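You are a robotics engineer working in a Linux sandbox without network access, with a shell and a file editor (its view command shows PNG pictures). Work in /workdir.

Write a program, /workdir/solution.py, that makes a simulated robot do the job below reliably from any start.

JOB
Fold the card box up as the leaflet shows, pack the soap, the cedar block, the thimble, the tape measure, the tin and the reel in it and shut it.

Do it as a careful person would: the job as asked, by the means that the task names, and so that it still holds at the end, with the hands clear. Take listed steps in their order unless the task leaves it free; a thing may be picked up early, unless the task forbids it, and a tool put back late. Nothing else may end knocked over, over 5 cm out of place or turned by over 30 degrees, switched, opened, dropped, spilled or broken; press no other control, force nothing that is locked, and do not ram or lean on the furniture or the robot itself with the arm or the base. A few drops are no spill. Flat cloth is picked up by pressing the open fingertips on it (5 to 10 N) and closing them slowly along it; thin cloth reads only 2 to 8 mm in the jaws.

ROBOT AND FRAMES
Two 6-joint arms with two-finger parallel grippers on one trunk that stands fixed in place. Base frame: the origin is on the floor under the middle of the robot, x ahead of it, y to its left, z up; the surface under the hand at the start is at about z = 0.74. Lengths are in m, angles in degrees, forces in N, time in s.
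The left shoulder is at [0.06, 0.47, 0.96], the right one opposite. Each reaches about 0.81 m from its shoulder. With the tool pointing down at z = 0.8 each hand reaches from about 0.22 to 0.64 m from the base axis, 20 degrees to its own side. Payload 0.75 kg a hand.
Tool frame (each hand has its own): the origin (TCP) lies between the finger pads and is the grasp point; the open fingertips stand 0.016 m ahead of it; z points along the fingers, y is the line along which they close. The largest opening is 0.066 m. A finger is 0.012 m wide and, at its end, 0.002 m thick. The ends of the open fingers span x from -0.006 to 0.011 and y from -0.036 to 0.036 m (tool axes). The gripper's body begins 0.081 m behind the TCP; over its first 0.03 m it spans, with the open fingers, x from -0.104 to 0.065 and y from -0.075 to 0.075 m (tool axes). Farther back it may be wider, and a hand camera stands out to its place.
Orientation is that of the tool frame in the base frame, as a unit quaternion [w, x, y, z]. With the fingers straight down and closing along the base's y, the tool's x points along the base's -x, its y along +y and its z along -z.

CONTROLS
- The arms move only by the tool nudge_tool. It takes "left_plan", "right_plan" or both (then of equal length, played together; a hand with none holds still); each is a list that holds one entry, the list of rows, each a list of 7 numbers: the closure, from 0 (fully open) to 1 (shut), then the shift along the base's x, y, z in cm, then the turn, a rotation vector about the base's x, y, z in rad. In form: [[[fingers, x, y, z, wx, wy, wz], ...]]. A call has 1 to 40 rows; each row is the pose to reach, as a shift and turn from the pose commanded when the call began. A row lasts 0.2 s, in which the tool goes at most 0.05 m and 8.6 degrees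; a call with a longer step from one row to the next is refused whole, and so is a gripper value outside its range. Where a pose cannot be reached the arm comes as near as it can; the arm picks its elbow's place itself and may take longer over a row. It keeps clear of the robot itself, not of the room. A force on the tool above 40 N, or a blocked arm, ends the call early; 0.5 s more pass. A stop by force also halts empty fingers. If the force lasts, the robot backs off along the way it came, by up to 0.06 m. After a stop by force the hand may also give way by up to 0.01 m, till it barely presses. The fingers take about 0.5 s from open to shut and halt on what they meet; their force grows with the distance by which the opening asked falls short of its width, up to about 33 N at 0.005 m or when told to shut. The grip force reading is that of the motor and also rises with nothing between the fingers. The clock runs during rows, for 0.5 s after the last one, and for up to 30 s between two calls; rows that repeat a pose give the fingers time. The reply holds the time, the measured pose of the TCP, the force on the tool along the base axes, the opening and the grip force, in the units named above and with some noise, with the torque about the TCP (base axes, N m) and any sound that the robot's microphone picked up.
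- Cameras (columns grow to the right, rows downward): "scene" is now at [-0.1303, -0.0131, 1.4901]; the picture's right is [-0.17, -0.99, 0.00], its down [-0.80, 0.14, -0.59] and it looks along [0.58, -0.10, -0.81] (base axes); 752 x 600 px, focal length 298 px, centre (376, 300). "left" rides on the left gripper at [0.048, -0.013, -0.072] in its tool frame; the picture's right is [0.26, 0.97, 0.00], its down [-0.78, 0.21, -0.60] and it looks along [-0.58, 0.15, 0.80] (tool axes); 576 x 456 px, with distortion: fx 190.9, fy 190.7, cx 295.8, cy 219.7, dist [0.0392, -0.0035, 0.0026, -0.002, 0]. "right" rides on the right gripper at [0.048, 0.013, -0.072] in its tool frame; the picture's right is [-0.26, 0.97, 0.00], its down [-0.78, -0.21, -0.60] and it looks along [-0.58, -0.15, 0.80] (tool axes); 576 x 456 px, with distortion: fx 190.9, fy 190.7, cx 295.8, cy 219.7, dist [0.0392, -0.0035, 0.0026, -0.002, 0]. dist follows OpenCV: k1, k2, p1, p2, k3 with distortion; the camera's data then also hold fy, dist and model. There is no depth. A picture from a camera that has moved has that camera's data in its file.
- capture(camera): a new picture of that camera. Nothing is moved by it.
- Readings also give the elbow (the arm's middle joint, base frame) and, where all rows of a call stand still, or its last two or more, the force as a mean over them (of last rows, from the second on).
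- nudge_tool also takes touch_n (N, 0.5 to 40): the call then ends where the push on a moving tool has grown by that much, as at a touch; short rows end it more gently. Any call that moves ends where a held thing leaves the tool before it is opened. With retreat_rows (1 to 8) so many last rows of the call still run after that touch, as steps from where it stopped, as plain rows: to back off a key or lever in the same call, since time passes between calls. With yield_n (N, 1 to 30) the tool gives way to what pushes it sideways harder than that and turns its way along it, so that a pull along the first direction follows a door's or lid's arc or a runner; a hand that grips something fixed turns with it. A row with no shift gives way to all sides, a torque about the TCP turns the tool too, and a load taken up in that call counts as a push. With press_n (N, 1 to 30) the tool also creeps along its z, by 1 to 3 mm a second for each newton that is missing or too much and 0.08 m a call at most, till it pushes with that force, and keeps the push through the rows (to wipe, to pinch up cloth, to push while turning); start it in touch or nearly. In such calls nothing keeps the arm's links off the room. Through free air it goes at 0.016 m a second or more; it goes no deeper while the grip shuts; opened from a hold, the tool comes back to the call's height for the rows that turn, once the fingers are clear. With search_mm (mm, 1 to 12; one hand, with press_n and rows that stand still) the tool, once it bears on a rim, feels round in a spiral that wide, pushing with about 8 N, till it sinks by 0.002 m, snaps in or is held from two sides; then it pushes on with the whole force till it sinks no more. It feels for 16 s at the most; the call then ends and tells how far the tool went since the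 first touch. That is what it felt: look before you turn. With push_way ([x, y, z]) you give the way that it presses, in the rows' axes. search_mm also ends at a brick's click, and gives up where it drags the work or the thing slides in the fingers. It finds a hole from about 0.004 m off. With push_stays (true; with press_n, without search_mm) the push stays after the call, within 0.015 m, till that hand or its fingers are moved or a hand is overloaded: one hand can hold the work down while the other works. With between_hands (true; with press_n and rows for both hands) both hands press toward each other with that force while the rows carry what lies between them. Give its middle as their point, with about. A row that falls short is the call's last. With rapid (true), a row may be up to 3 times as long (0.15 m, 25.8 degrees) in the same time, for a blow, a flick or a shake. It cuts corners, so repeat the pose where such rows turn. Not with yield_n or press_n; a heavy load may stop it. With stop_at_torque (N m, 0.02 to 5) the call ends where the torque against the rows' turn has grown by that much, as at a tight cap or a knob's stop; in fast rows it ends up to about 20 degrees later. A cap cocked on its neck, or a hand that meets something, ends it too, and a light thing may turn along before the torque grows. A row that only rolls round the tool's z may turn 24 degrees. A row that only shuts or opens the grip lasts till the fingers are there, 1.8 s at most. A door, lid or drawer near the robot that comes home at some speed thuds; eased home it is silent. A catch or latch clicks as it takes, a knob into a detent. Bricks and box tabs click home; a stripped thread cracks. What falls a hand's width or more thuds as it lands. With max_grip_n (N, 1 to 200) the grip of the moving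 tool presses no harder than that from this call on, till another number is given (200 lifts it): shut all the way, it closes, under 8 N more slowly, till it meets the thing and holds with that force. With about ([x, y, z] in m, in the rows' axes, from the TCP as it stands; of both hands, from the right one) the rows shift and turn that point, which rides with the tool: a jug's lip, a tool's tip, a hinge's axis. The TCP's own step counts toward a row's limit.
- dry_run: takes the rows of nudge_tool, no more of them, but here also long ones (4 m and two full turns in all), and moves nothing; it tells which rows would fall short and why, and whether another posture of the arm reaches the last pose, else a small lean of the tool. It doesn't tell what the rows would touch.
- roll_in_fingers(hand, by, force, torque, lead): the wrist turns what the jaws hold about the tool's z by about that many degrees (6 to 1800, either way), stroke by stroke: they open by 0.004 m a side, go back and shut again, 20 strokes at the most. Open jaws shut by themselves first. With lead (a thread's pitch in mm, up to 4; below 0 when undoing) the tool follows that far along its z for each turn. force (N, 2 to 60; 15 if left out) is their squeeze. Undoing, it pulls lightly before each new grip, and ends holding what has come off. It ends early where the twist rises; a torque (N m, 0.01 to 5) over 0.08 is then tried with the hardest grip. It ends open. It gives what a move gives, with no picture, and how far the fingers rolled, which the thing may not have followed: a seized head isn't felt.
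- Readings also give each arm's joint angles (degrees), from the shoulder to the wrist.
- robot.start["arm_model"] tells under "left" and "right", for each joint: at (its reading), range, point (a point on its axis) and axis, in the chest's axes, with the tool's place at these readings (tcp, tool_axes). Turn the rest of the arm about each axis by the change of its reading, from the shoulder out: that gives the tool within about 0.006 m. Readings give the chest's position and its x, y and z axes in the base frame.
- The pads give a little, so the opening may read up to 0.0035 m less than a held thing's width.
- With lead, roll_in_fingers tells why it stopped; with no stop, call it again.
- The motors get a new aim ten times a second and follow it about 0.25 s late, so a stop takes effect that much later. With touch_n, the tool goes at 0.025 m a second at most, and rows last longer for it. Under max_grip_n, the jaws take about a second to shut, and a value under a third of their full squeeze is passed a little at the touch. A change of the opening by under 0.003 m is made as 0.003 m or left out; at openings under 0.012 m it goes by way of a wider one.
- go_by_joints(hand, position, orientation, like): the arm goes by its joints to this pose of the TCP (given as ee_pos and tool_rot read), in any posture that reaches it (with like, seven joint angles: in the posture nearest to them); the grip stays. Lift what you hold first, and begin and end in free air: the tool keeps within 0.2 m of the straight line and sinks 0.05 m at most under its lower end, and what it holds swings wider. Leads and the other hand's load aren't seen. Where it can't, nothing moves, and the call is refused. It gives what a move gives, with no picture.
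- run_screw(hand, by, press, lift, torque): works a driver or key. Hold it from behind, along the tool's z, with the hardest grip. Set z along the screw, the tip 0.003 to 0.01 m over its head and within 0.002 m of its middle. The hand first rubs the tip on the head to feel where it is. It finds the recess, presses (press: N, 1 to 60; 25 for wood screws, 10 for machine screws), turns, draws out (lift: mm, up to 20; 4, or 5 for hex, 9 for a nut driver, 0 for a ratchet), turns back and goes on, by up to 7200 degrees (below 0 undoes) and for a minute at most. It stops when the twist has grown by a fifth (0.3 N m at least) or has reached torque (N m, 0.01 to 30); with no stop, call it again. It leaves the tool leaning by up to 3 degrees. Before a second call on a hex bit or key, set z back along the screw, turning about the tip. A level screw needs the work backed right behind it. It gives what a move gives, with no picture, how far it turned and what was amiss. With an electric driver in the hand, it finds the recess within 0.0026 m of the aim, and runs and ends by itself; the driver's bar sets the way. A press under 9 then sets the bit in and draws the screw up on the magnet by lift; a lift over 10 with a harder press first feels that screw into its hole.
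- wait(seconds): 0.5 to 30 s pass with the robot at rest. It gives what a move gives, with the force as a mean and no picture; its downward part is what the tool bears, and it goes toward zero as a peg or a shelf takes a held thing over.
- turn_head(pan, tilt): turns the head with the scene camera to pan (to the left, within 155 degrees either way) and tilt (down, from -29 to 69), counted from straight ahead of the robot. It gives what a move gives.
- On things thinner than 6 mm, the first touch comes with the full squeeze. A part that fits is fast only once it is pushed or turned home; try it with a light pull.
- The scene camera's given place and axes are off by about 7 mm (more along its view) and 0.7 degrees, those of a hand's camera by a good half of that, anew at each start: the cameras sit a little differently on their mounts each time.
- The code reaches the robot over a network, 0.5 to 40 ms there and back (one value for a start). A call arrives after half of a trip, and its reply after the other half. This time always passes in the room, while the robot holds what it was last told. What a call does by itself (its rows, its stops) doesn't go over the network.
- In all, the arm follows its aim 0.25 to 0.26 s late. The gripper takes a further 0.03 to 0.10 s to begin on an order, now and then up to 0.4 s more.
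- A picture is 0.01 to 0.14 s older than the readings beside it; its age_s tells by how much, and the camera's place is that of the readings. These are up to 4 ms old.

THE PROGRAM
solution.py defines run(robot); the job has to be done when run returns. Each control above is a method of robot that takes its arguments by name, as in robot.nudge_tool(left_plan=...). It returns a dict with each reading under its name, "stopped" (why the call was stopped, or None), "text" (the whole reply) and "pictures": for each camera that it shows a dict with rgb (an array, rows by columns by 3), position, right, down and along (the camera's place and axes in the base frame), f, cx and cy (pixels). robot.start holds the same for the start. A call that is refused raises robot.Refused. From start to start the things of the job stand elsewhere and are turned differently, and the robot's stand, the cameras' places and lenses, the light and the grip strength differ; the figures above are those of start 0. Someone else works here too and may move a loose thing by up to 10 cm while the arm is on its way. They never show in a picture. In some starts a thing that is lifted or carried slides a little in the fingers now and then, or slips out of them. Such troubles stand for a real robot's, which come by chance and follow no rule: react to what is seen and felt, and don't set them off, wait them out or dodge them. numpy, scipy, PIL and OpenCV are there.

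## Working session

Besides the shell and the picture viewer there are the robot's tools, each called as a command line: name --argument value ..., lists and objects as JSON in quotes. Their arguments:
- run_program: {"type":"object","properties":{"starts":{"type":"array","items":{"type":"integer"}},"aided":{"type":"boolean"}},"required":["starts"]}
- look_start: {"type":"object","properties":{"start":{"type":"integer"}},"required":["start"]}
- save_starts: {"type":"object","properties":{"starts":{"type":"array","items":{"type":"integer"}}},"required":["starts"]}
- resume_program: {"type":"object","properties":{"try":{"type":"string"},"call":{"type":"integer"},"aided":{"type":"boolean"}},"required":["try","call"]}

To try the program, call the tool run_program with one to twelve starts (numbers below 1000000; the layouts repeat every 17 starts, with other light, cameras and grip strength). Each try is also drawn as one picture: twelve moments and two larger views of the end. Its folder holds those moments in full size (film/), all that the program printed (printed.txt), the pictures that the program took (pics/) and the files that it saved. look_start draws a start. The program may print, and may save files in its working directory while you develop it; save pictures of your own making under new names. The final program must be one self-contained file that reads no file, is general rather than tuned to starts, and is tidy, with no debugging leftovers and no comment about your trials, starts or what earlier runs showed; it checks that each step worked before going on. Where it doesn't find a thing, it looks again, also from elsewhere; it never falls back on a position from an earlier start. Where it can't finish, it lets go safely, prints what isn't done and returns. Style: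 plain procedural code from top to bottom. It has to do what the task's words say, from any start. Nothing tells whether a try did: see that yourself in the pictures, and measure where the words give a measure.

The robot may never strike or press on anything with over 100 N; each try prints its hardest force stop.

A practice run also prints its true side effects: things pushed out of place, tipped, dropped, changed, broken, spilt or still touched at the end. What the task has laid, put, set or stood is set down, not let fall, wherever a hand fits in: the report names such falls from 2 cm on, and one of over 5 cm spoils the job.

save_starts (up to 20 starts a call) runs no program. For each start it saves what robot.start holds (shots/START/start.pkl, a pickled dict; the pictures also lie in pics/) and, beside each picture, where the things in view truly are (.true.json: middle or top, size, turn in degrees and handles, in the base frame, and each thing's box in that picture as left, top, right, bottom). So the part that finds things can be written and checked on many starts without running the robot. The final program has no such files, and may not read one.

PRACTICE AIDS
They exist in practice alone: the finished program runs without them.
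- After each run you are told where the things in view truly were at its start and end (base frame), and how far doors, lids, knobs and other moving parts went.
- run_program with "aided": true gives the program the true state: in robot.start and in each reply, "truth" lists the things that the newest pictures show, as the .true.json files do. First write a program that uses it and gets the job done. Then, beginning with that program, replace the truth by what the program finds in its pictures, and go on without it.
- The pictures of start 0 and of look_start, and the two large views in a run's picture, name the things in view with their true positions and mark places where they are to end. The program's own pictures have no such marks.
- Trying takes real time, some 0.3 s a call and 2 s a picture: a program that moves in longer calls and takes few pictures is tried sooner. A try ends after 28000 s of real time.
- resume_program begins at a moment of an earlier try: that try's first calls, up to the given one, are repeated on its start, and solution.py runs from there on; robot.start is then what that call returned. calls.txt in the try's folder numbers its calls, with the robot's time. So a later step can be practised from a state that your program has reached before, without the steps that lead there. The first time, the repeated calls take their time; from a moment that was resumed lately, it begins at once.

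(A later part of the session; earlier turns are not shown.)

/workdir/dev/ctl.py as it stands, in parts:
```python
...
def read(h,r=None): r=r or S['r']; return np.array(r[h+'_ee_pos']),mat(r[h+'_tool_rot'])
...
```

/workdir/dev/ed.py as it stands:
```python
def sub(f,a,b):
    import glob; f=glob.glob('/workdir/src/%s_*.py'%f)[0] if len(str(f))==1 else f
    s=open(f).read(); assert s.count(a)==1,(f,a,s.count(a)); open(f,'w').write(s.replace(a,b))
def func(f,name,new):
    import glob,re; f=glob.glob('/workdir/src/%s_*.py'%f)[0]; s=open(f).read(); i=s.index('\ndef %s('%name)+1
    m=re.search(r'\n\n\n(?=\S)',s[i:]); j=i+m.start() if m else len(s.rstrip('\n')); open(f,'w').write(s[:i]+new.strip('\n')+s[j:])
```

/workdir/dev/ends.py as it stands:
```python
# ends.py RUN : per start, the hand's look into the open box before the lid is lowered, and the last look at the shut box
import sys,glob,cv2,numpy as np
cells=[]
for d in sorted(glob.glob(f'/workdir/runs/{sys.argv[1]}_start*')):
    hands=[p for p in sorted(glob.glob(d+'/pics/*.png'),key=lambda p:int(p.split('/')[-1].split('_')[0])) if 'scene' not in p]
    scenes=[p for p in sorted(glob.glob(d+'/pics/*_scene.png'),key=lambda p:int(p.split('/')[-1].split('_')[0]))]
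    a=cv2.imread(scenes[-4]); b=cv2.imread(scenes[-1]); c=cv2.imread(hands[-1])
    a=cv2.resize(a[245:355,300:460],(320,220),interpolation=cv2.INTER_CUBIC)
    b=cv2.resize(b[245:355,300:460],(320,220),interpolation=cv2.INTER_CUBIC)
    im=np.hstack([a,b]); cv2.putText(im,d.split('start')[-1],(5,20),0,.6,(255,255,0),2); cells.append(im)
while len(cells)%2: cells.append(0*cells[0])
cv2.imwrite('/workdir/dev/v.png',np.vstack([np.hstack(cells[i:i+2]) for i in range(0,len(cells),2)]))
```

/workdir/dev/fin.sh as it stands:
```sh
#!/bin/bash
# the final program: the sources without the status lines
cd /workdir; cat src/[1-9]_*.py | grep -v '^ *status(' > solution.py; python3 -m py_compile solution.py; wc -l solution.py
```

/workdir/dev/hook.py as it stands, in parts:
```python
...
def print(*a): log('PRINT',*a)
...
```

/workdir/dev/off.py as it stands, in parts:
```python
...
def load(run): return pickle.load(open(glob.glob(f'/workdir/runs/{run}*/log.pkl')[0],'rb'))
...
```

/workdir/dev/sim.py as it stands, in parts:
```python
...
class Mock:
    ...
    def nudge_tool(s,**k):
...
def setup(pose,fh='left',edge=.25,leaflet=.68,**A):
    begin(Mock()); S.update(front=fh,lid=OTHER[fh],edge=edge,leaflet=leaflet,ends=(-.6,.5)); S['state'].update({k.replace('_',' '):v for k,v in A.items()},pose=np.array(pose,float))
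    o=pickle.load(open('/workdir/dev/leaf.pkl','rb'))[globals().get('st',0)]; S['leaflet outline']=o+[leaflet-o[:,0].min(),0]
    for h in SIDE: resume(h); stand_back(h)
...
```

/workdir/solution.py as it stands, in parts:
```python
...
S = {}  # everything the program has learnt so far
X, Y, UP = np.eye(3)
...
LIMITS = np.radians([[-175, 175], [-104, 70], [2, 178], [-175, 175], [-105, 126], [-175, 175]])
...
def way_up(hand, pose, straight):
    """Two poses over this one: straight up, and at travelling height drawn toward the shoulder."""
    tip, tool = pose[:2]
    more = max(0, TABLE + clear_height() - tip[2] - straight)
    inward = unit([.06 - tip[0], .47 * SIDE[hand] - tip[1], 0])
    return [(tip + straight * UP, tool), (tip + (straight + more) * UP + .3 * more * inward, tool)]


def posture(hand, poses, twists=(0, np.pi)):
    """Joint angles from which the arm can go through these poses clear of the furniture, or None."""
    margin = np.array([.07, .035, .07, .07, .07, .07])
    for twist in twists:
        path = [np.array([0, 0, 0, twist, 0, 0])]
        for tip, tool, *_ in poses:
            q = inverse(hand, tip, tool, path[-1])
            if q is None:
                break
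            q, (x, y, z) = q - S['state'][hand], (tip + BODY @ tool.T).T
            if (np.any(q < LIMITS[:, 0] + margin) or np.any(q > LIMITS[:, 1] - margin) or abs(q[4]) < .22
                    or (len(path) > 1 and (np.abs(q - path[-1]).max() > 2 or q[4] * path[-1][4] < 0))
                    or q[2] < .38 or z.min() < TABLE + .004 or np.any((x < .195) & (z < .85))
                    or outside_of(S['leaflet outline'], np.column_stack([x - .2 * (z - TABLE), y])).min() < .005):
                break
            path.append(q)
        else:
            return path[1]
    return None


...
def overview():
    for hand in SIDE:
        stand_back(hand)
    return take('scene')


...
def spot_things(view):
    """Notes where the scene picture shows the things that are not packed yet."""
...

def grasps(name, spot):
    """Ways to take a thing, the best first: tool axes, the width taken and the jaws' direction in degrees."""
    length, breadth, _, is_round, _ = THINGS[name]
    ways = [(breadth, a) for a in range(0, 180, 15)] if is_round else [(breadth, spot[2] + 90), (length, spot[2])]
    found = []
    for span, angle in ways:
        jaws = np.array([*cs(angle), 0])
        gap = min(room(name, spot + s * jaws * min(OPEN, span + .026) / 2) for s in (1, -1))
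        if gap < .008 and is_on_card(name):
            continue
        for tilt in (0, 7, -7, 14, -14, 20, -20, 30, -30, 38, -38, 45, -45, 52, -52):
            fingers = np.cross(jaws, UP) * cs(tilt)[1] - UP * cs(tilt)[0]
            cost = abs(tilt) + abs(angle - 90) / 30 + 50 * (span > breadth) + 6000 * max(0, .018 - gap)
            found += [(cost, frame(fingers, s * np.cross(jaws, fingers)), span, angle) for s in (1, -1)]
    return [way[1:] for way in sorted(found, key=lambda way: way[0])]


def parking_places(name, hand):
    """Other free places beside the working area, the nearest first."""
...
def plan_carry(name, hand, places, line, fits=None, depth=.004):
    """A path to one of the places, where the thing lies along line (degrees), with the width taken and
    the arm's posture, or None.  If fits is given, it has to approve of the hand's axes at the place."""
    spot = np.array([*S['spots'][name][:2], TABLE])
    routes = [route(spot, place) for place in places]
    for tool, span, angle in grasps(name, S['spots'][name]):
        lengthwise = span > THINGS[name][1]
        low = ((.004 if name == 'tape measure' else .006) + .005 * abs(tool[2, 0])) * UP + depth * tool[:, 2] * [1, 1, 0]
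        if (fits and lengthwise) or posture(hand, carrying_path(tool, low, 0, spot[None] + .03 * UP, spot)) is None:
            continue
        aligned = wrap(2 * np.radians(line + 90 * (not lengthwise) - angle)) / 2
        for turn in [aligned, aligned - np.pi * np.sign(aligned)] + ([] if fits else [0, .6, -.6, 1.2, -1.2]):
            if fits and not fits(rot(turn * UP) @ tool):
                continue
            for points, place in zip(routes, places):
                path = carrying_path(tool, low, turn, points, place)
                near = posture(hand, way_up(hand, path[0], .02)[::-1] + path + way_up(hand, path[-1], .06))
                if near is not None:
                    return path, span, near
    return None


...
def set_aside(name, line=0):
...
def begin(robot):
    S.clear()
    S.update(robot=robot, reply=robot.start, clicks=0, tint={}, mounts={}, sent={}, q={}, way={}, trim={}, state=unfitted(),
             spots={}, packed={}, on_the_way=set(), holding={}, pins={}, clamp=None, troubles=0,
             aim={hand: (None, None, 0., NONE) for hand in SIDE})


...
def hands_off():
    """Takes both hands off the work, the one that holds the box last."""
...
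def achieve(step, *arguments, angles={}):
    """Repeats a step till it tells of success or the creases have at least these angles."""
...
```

View /workdir/dev/v.png

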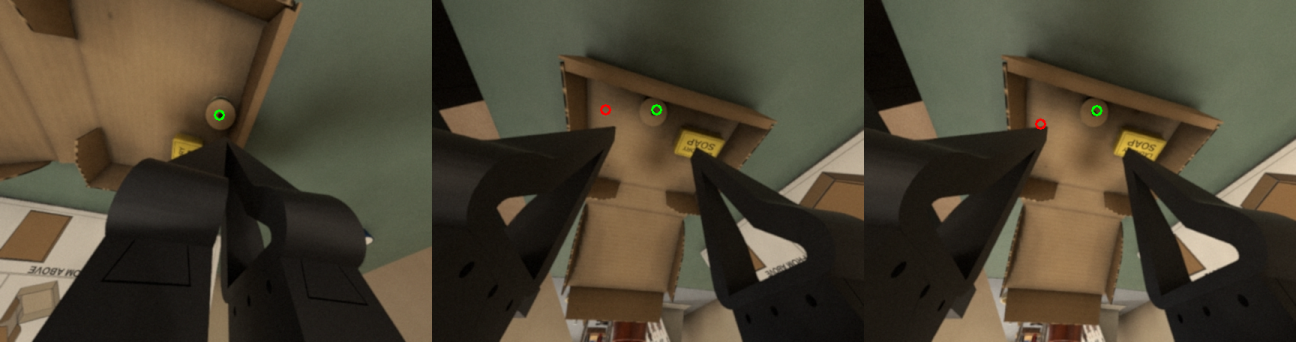

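```bash
cd /workdir && dev/fin.sh; cp solution.py dev/final_114.py; rm -rf dev/src_113 dev/final_113.py dev/src_114; cp -r src dev/src_114; diff dev/final_109.py solution.py
cat >> solution.py <<'EOF'


_run, _plan_carry = run, plan_carry


def plan_carry(name, hand, places, line, fits=None, depth=.004):
    plan = _plan_carry(name, hand, places, line, fits, depth)
    if name == 'reel' and plan:
        print('plan %.4f %.4f' % tuple(S['spots'][name][:2]), depth)
    return plan


def run(robot):
    robot.start = robot.nudge_tool(left_plan=[[[0., 0, 0, 0, 0, 0, 0]] * 4])
    _run(robot)
EOF
```

```text
1910 solution.py
757a758,762
>     if name == 'reel' and np.linalg.norm(slant) > height / 2:  # its thread hardly differs from the table: go by its top
>         wood = (blob & (image[..., 1] > .5) & (image[..., 0] > np.percentile(image[blob, 0], 85) - .3)).astype(np.uint8)
>         top = cv2.morphologyEx(cv2.morphologyEx(wood, cv2.MORPH_CLOSE, disc(.005 / step)), cv2.MORPH_OPEN, disc(.01 / step)) > 0
>         if top.any():
>             return (points[top].mean(0) - np.append(slant, 0) / 2) * [1, 1, 0]
1083c1088,1089
<         for depth in (.004, 0, -.004, -.009):  # at the end of the arm's reach, a thing is taken short of its middle
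---
>         """For a thing that seems out of reach the hand aims short, near enough for its camera to tell the true place."""
>         for depth in (.004, 0, -.004, -.009, -.02):
```

resume_program --try "108_start217" --call 44

```text
start 217: the program ran to its end; ended at 200 s after 117 calls; force stops 0; side effects: none; picture: runs/114_start217/film.png
truly, at the start (base frame, m): card box middle [0.447, 0.075, 0.741], turned 166.0 degrees; soap middle [0.505, 0.413, 0.75], turned 101.0 degrees; card box inside top [0.446, 0.073, 0.743], turned 166.0 degrees; cedar block middle [0.357, -0.328, 0.749], turned -131.0 degrees; thimble middle [0.526, -0.262, 0.751], turned -92.0 degrees; tape measure middle [0.698, -0.305, 0.748], turned 48.0 degrees; tin middle [0.289, 0.393, 0.749], turned 140.0 degrees; reel middle [0.643, 0.093, 0.752], turned 53.0 degrees; card box right side middle [0.33, 0.104, 0.741], turned to 0.0 degrees (shut 90.0, open 0.0); card box right front ear middle [0.356, 0.208, 0.741], turned to -0.0 degrees (shut 90.0, open 0.0); card box right back ear middle [0.304, 0.002, 0.741], turned to 0.0 degrees (shut 90.0, open 0.0); card box right lid wing middle [0.289, -0.102, 0.741], turned to 0.0 degrees (shut 90.0, open 0.0); card box front wall middle [0.472, 0.177, 0.741], turned to -0.0 degrees (shut 90.0, open 0.0); card box wall top middle [0.479, 0.204, 0.741], turned to -0.0 degrees (shut 90.0, open 0.0); card box back wall middle [0.421, -0.028, 0.741], turned to -0.0 degrees (shut 90.0, open 0.0); card box lid middle [0.397, -0.125, 0.741], turned to 0.0 degrees (shut 90.0, open 0.0)
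truly, at the end (base frame, m): card box middle [0.447, 0.075, 0.741], turned 166.0 degrees; soap middle [0.505, 0.413, 0.75], turned 101.0 degrees; card box inside top [0.446, 0.073, 0.743], turned 166.0 degrees; cedar block middle [0.361, -0.4, 0.749], turned 179.0 degrees; thimble middle [0.526, -0.4, 0.751], turned -93.0 degrees; tape measure middle [0.698, -0.305, 0.748], turned 48.0 degrees; tin middle [0.289, 0.393, 0.749], turned 140.0 degrees; reel middle [0.64, 0.014, 0.752], turned 57.0 degrees; drum head middle [0.368, -0.755, 0.749], turned -90.0 degrees; drum shell middle [0.565, -0.72, 0.802], turned -90.0 degrees; card box lid flap middle [0.374, -0.219, 0.741], turned to 0.0 degrees (shut 90.0, open 0.0); card box right front ear middle [0.356, 0.208, 0.741], turned to -0.0 degrees (shut 90.0, open 0.0)
truly, parts that move: card box right side turns from 90 (shut) to 0 (open) degrees: 0 at the start, 0 to 0 on the way, 0 at the end; card box right front ear turns from 90 (shut) to 0 (open) degrees: -0 at the start, -0 to -0 on the way, -0 at the end; card box right back ear turns from 90 (shut) to 0 (open) degrees: 0 at the start, 0 to 0 on the way, 0 at the end; card box right lid wing turns from 90 (shut) to 0 (open) degrees: 0 at the start, 0 to 0 on the way, 0 at the end; card box front wall turns from 90 (shut) to 0 (open) degrees: -0 at the start, -0 to -0 on the way, -0 at the end; card box wall top turns from 90 (shut) to 0 (open) degrees: -0 at the start, -0 to -0 on the way, -0 at the end; card box back wall turns from 90 (shut) to 0 (open) degrees: -0 at the start, -0 to -0 on the way, -0 at the end; card box lid turns from 90 (shut) to 0 (open) degrees: 0 at the start, 0 to 0 on the way, 0 at the end
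plan 0.6383 0.0191 -0.009
plan 0.6400 0.0161 -0.02
clear table: the reel is not in the fingers
plan 0.6436 0.0157 -0.02
plan 0.6449 0.0123 -0.02
clear table: the reel is not in the fingers
clear table: the reel is out of reach
clear table: the reel is out of reach
clear table: the reel is out of reach
clear table: the reel is out of reach
Not done: "clear table" and the steps after it.
Not packed: soap, reel, tin, cedar block, tape measure, thimble.
```

```bash
cd /workdir && cp dev/final_114.py solution.py
```

```text
(no output)
```

```bash
cd /workdir && cp dev/final_109.py solution.py && cat > /tmp/e5.py <<'EOF'
exec(open('dev/ed.py').read())
sub(5,'''        """For a thing that seems out of reach the hand aims short, near enough for its camera to tell the true place."""
        for depth in (.004, 0, -.004, -.009, -.02):
''','''        for depth in (.004, 0, -.004, -.009):
''')
sub(5,'def grasps(name, spot):','def grasps(name, spot, step):')
sub(5,'range(0, 180, 15)','range(0, 180, step)')
sub(5,'''the arm's posture, or None.  If fits is given, it has to approve of the hand's axes at the place."""
''','''the arm's posture, or None.  If fits is given, it has to approve of the hand's axes at the place.
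    The tips go depth past the thing's middle; with none, the arm may stretch to the end of its reach."""
    step, spare = (15, .035) if depth > 0 else (3, .018)
''')
sub(5,"grasps(name, S['spots'][name]):","grasps(name, S['spots'][name], step):")
sub(5,"spot[None] + .03 * UP, spot)) is None","spot[None] + .03 * UP, spot), spare=spare) is None")
sub(5,"way_up(hand, path[-1], .06))","way_up(hand, path[-1], .06), spare=spare)")
sub(4,'''def posture(hand, poses, twists=(0, np.pi)):
    """Joint angles from which the arm can go through these poses clear of the furniture, or None."""
    margin = np.array([.07, .035, .07, .07, .07, .07])''','''def posture(hand, poses, twists=(0, np.pi), spare=.035):
    """Joint angles from which the arm can go through these poses clear of the furniture, or None.
    The shoulder stays spare radians off its end."""
    margin = np.array([.07, spare, .07, .07, .07, .07])''')
EOF
python3 /tmp/e5.py; python3 dev/m_dist.py | sed 's/np.float64//g'; cat > dev/m_far3.py <<'EOF'
exec(open('/workdir/dev/sim.py').read())
LAY=pickle.load(open('/workdir/dev/lay.pkl','rb')); st=13
pose,front,edge,leaf=LAY[st]; setup(pose,front,edge,leaf); S['state']['left']=np.radians([-.65,-.28,-.02,3.68,-2.59,.1])
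for p in ((.6383,.0191),(.640,.0161),(.6449,.0123),(.649,.010)):
    S['spots']={'reel':np.array([*p,0.])}; t=time.time()
    print(p,[plan_carry('reel','left',parking_places('reel','left')[:30:2],0,depth=d) is not None for d in (.004,0,-.004,-.009)],round(time.time()-t,1))
EOF
python3 dev/m_far3.py
```

```text
558 5 max start dist [(0.629), (0.638), (0.64), (0.644), (0.652), (0.659), (0.663), (0.685), (0.686), (0.688), (0.694), (0.703)] max t 0.8
(0, 'thimble', (0.663), [0.806, -0.39, 52.358], (0.75), False, 0.8)
(2, 'thimble', (0.686), [0.648, -0.008, 145.93], (0.748), False, 0.7)
(11, 'thimble', (0.703), [0.663, 0.022, -53.06], (0.752), False, 0.8)
(11, 'tin', (0.688), [0.815, 0.343, 22.273], (0.766), False, 0.8)
(11, 'tin', (0.688), [0.812, 0.318, 26.832], (0.767), False, 0.7)
(0.6383, 0.0191) [False, True, True, True] 0.8
(0.64, 0.0161) [False, True, True, True] 0.8
(0.6449, 0.0123) [False, False, False, True] 0.8
(0.649, 0.01) [False, False, False, False] 0.8
```

```bash
cd /workdir && dev/fin.sh; cp solution.py dev/final_115.py; rm -rf dev/src_114 dev/final_114.py dev/src_115; cp -r src dev/src_115
cat >> solution.py <<'EOF'


_run, _plan_carry = run, plan_carry


def plan_carry(name, hand, places, line, fits=None, depth=.004):
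    plan = _plan_carry(name, hand, places, line, fits, depth)
    if name == 'reel' and plan:
        print('plan %.4f %.4f' % tuple(S['spots'][name][:2]), depth)
    return plan


def run(robot):
    robot.start = robot.nudge_tool(left_plan=[[[0., 0, 0, 0, 0, 0, 0]] * 4])
    _run(robot)
EOF
```

```text
1912 solution.py
```

resume_program --try "108_start217" --call 44

```text
start 217: the program ran to its end; ended at 1288 s after 768 calls; force stops 0; side effects: none; picture: runs/115_start217/film.png
truly, at the start (base frame, m): card box middle [0.447, 0.075, 0.741], turned 166.0 degrees; soap middle [0.505, 0.413, 0.75], turned 101.0 degrees; card box inside top [0.446, 0.073, 0.743], turned 166.0 degrees; cedar block middle [0.357, -0.328, 0.749], turned -131.0 degrees; thimble middle [0.526, -0.262, 0.751], turned -92.0 degrees; tape measure middle [0.698, -0.305, 0.748], turned 48.0 degrees; tin middle [0.289, 0.393, 0.749], turned 140.0 degrees; reel middle [0.643, 0.093, 0.752], turned 53.0 degrees; card box right side middle [0.33, 0.104, 0.741], turned to 0.0 degrees (shut 90.0, open 0.0); card box right front ear middle [0.356, 0.208, 0.741], turned to -0.0 degrees (shut 90.0, open 0.0); card box right back ear middle [0.304, 0.002, 0.741], turned to 0.0 degrees (shut 90.0, open 0.0); card box right lid wing middle [0.289, -0.102, 0.741], turned to 0.0 degrees (shut 90.0, open 0.0); card box front wall middle [0.472, 0.177, 0.741], turned to -0.0 degrees (shut 90.0, open 0.0); card box wall top middle [0.479, 0.204, 0.741], turned to -0.0 degrees (shut 90.0, open 0.0); card box back wall middle [0.421, -0.028, 0.741], turned to -0.0 degrees (shut 90.0, open 0.0); card box lid middle [0.397, -0.125, 0.741], turned to 0.0 degrees (shut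 90.0, open 0.0)
truly, at the end (base frame, m): card box middle [0.394, 0.002, 0.741], turned -179.0 degrees; drum head middle [0.368, -0.755, 0.749], turned -90.0 degrees; drum shell middle [0.565, -0.72, 0.802], turned -90.0 degrees
truly, parts that move: card box right side turns from 90 (shut) to 0 (open) degrees: 0 at the start, 0 to 130.7 on the way, 89.5 at the end; card box right front ear turns from 90 (shut) to 0 (open) degrees: -0 at the start, -0 to 144.3 on the way, 89.7 at the end; card box right back ear turns from 90 (shut) to 0 (open) degrees: 0 at the start, 0 to 146.1 on the way, 90.6 at the end; card box right lid wing turns from 90 (shut) to 0 (open) degrees: 0 at the start, 0 to 172 on the way, 96.9 at the end; card box front wall turns from 90 (shut) to 0 (open) degrees: -0 at the start, -0 to 91.4 on the way, 89.5 at the end; card box wall top turns from 90 (shut) to 0 (open) degrees: -0 at the start, -0.3 to 98.5 on the way, 81.4 at the end; card box back wall turns from 90 (shut) to 0 (open) degrees: -0 at the start, -1.3 to 90.5 on the way, 87.6 at the end; card box lid turns from 90 (shut) to 0 (open) degrees: 0 at the start, -0.4 to 94.2 on the way, 94.2 at the end
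plan 0.6375 0.0194 0
plan 0.6398 0.0159 0
clear table: a joint of the left arm is at its end
plan 0.6376 0.0193 0
plan 0.6398 0.0158 0
clear table: a joint of the left arm is at its end
plan 0.6376 0.0193 0
plan 0.6398 0.0153 0
plan 0.6204 0.4032 0.004
plan 0.6290 0.4039 0.004
The box is folded and shut.
All things are packed.
```

```bash
cd /workdir && cp dev/final_115.py solution.py
```

```text
(no output)
```

```bash
cd /workdir; cmp solution.py dev/final_115.py && echo same; python3 dev/ends.py 115
cat >> solution.py <<'EOF'


_command = command


def command(hand, q, push):
    keep = LIMITS.copy()
    LIMITS[1, 1] += .01
    try:
        aim = _command(hand, q, push)
    except RuntimeError:
        print('refused', np.degrees(q).round(1))
        raise
    finally:
        LIMITS[:] = keep
    if aim[1] > LIMITS[1, 1] - .02:
        print('shoulder %.2f aim %.2f' % tuple(np.degrees([q[1], aim[1]])))
    return aim


def run(robot):
    robot.start = robot.nudge_tool(left_plan=[[[0., 0, 0, 0, 0, 0, 0]] * 4])
    begin(robot)
    achieve(calibrate)
    spot_things(overview())
    try:
        set_aside('reel')
    except RuntimeError as e:
        print(e)
    hands_off()
EOF
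```

```text
same
```

View /workdir/dev/v.png

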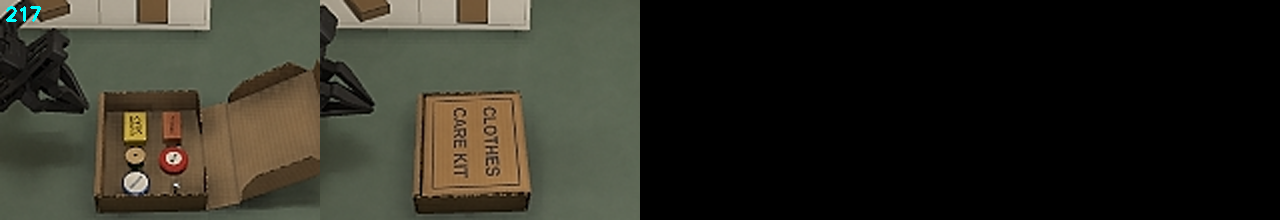

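resume_program --try "108_start217" --call 44

```text
start 217: the program ran to its end; ended at 114 s after 45 calls; force stops 0; side effects: none; picture: runs/116_start217/film.png
truly, at the start (base frame, m): card box middle [0.447, 0.075, 0.741], turned 166.0 degrees; soap middle [0.505, 0.413, 0.75], turned 101.0 degrees; card box inside top [0.446, 0.073, 0.743], turned 166.0 degrees; cedar block middle [0.357, -0.328, 0.749], turned -131.0 degrees; thimble middle [0.526, -0.262, 0.751], turned -92.0 degrees; tape measure middle [0.698, -0.305, 0.748], turned 48.0 degrees; tin middle [0.289, 0.393, 0.749], turned 140.0 degrees; reel middle [0.643, 0.093, 0.752], turned 53.0 degrees; card box right side middle [0.33, 0.104, 0.741], turned to 0.0 degrees (shut 90.0, open 0.0); card box right front ear middle [0.356, 0.208, 0.741], turned to -0.0 degrees (shut 90.0, open 0.0); card box right back ear middle [0.304, 0.002, 0.741], turned to 0.0 degrees (shut 90.0, open 0.0); card box right lid wing middle [0.289, -0.102, 0.741], turned to 0.0 degrees (shut 90.0, open 0.0); card box front wall middle [0.472, 0.177, 0.741], turned to -0.0 degrees (shut 90.0, open 0.0); card box wall top middle [0.479, 0.204, 0.741], turned to -0.0 degrees (shut 90.0, open 0.0); card box back wall middle [0.421, -0.028, 0.741], turned to -0.0 degrees (shut 90.0, open 0.0); card box lid middle [0.397, -0.125, 0.741], turned to 0.0 degrees (shut 90.0, open 0.0)
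truly, at the end (base frame, m): card box middle [0.447, 0.075, 0.741], turned 166.0 degrees; soap middle [0.505, 0.413, 0.75], turned 101.0 degrees; card box inside top [0.446, 0.073, 0.743], turned 166.0 degrees; cedar block middle [0.357, -0.328, 0.749], turned -131.0 degrees; thimble middle [0.526, -0.262, 0.751], turned -92.0 degrees; tape measure middle [0.698, -0.305, 0.748], turned 48.0 degrees; tin middle [0.289, 0.393, 0.749], turned 140.0 degrees; reel middle [0.618, 0.407, 0.752], turned 84.0 degrees; drum head middle [0.368, -0.755, 0.749], turned -90.0 degrees; drum shell middle [0.565, -0.72, 0.802], turned -90.0 degrees; card box lid flap middle [0.374, -0.219, 0.741], turned to 0.0 degrees (shut 90.0, open 0.0); card box right front ear middle [0.356, 0.208, 0.741], turned to -0.0 degrees (shut 90.0, open 0.0)
truly, parts that move: card box right side turns from 90 (shut) to 0 (open) degrees: 0 at the start, 0 to 0 on the way, 0 at the end; card box right front ear turns from 90 (shut) to 0 (open) degrees: -0 at the start, -0 to -0 on the way, -0 at the end; card box right back ear turns from 90 (shut) to 0 (open) degrees: 0 at the start, 0 to 0 on the way, 0 at the end; card box right lid wing turns from 90 (shut) to 0 (open) degrees: 0 at the start, 0 to 0 on the way, 0 at the end; card box front wall turns from 90 (shut) to 0 (open) degrees: -0 at the start, -0 to -0 on the way, -0 at the end; card box wall top turns from 90 (shut) to 0 (open) degrees: -0 at the start, -0 to -0 on the way, -0 at the end; card box back wall turns from 90 (shut) to 0 (open) degrees: -0 at the start, -0 to -0 on the way, -0 at the end; card box lid turns from 90 (shut) to 0 (open) degrees: 0 at the start, 0 to 0 on the way, 0 at the end
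```

```bash
cd /workdir && cp dev/final_115.py solution.py
```

```text
(no output)
```

```bash
cd /workdir; python3 dev/m_all.py 2 | grep -E '^[0-9]' | cut -c1-60 | tr '\n' ';'; echo; dev/fin.sh; cmp solution.py dev/final_115.py && echo same; grep -n "status(\|pickle\|open(\|truth\|_run\|_command" solution.py | head; awk 'length>135' solution.py | wc -l; diff dev/final_109.py solution.py
```

```text
0 ok 1139 s 503 calls 4 0 cpu 3;1 ok 1134 s 501 calls 4 0 cpu 3;2 ok 1135 s 501 calls 4 0 cpu 3;3 ok 1166 s 521 calls 6 0 cpu 3;4 ok 1147 s 511 calls 5 0 cpu 3;5 ok 1153 s 512 calls 4 0 cpu 2;6 ok 1117 s 490 calls 3 0 cpu 2;7 ok 1146 s 511 calls 5 0 cpu 2;8 ok 1115 s 493 calls 3 0 cpu 3;9 ok 1155 s 512 calls 4 0 cpu 3;10 ok 1099 s 481 calls 2 0 cpu 2;11 ok 1156 s 510 calls 4 1 cpu 3;12 ok 1131 s 501 calls 4 0 cpu 3;13 ok 1137 s 503 calls 3 1 cpu 4;14 ok 1111 s 491 calls 3 0 cpu 2;15 ok 1123 s 493 calls 3 0 cpu 3;16 ok 1134 s 503 calls 4 0 cpu 3;
1912 solution.py
same
2
757a758,762
>     if name == 'reel' and np.linalg.norm(slant) > height / 2:  # its thread hardly differs from the table: go by its top
>         wood = (blob & (image[..., 1] > .5) & (image[..., 0] > np.percentile(image[blob, 0], 85) - .3)).astype(np.uint8)
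>         top = cv2.morphologyEx(cv2.morphologyEx(wood, cv2.MORPH_CLOSE, disc(.005 / step)), cv2.MORPH_OPEN, disc(.01 / step)) > 0
>         if top.any():
>             return (points[top].mean(0) - np.append(slant, 0) / 2) * [1, 1, 0]
781,783c786,789
< def posture(hand, poses, twists=(0, np.pi)):
<     """Joint angles from which the arm can go through these poses clear of the furniture, or None."""
<     margin = np.array([.07, .035, .07, .07, .07, .07])
---
> def posture(hand, poses, twists=(0, np.pi), spare=.035):
>     """Joint angles from which the arm can go through these poses clear of the furniture, or None.
>     The shoulder stays spare radians off its end."""
>     margin = np.array([.07, spare, .07, .07, .07, .07])
963c969
< def grasps(name, spot):
---
> def grasps(name, spot, step):
966c972
<     ways = [(breadth, a) for a in range(0, 180, 15)] if is_round else [(breadth, spot[2] + 90), (length, spot[2])]
---
>     ways = [(breadth, a) for a in range(0, 180, step)] if is_round else [(breadth, spot[2] + 90), (length, spot[2])]
1006c1012,1014
<     the arm's posture, or None.  If fits is given, it has to approve of the hand's axes at the place."""
---
>     the arm's posture, or None.  If fits is given, it has to approve of the hand's axes at the place.
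>     The tips go depth past the thing's middle; with none, the arm may stretch to the end of its reach."""
>     step, spare = (15, .035) if depth > 0 else (3, .018)
1009c1017
<     for tool, span, angle in grasps(name, S['spots'][name]):
---
>     for tool, span, angle in grasps(name, S['spots'][name], step):
1012c1020
<         if (fits and lengthwise) or posture(hand, carrying_path(tool, low, 0, spot[None] + .03 * UP, spot)) is None:
---
>         if (fits and lengthwise) or posture(hand, carrying_path(tool, low, 0, spot[None] + .03 * UP, spot), spare=spare) is None:
1020c1028
<                 near = posture(hand, way_up(hand, path[0], .02)[::-1] + path + way_up(hand, path[-1], .06))
---
>                 near = posture(hand, way_up(hand, path[0], .02)[::-1] + path + way_up(hand, path[-1], .06), spare=spare)
1083c1091
<         for depth in (.004, 0, -.004, -.009):  # at the end of the arm's reach, a thing is taken short of its middle
---
>         for depth in (.004, 0, -.004, -.009):
```

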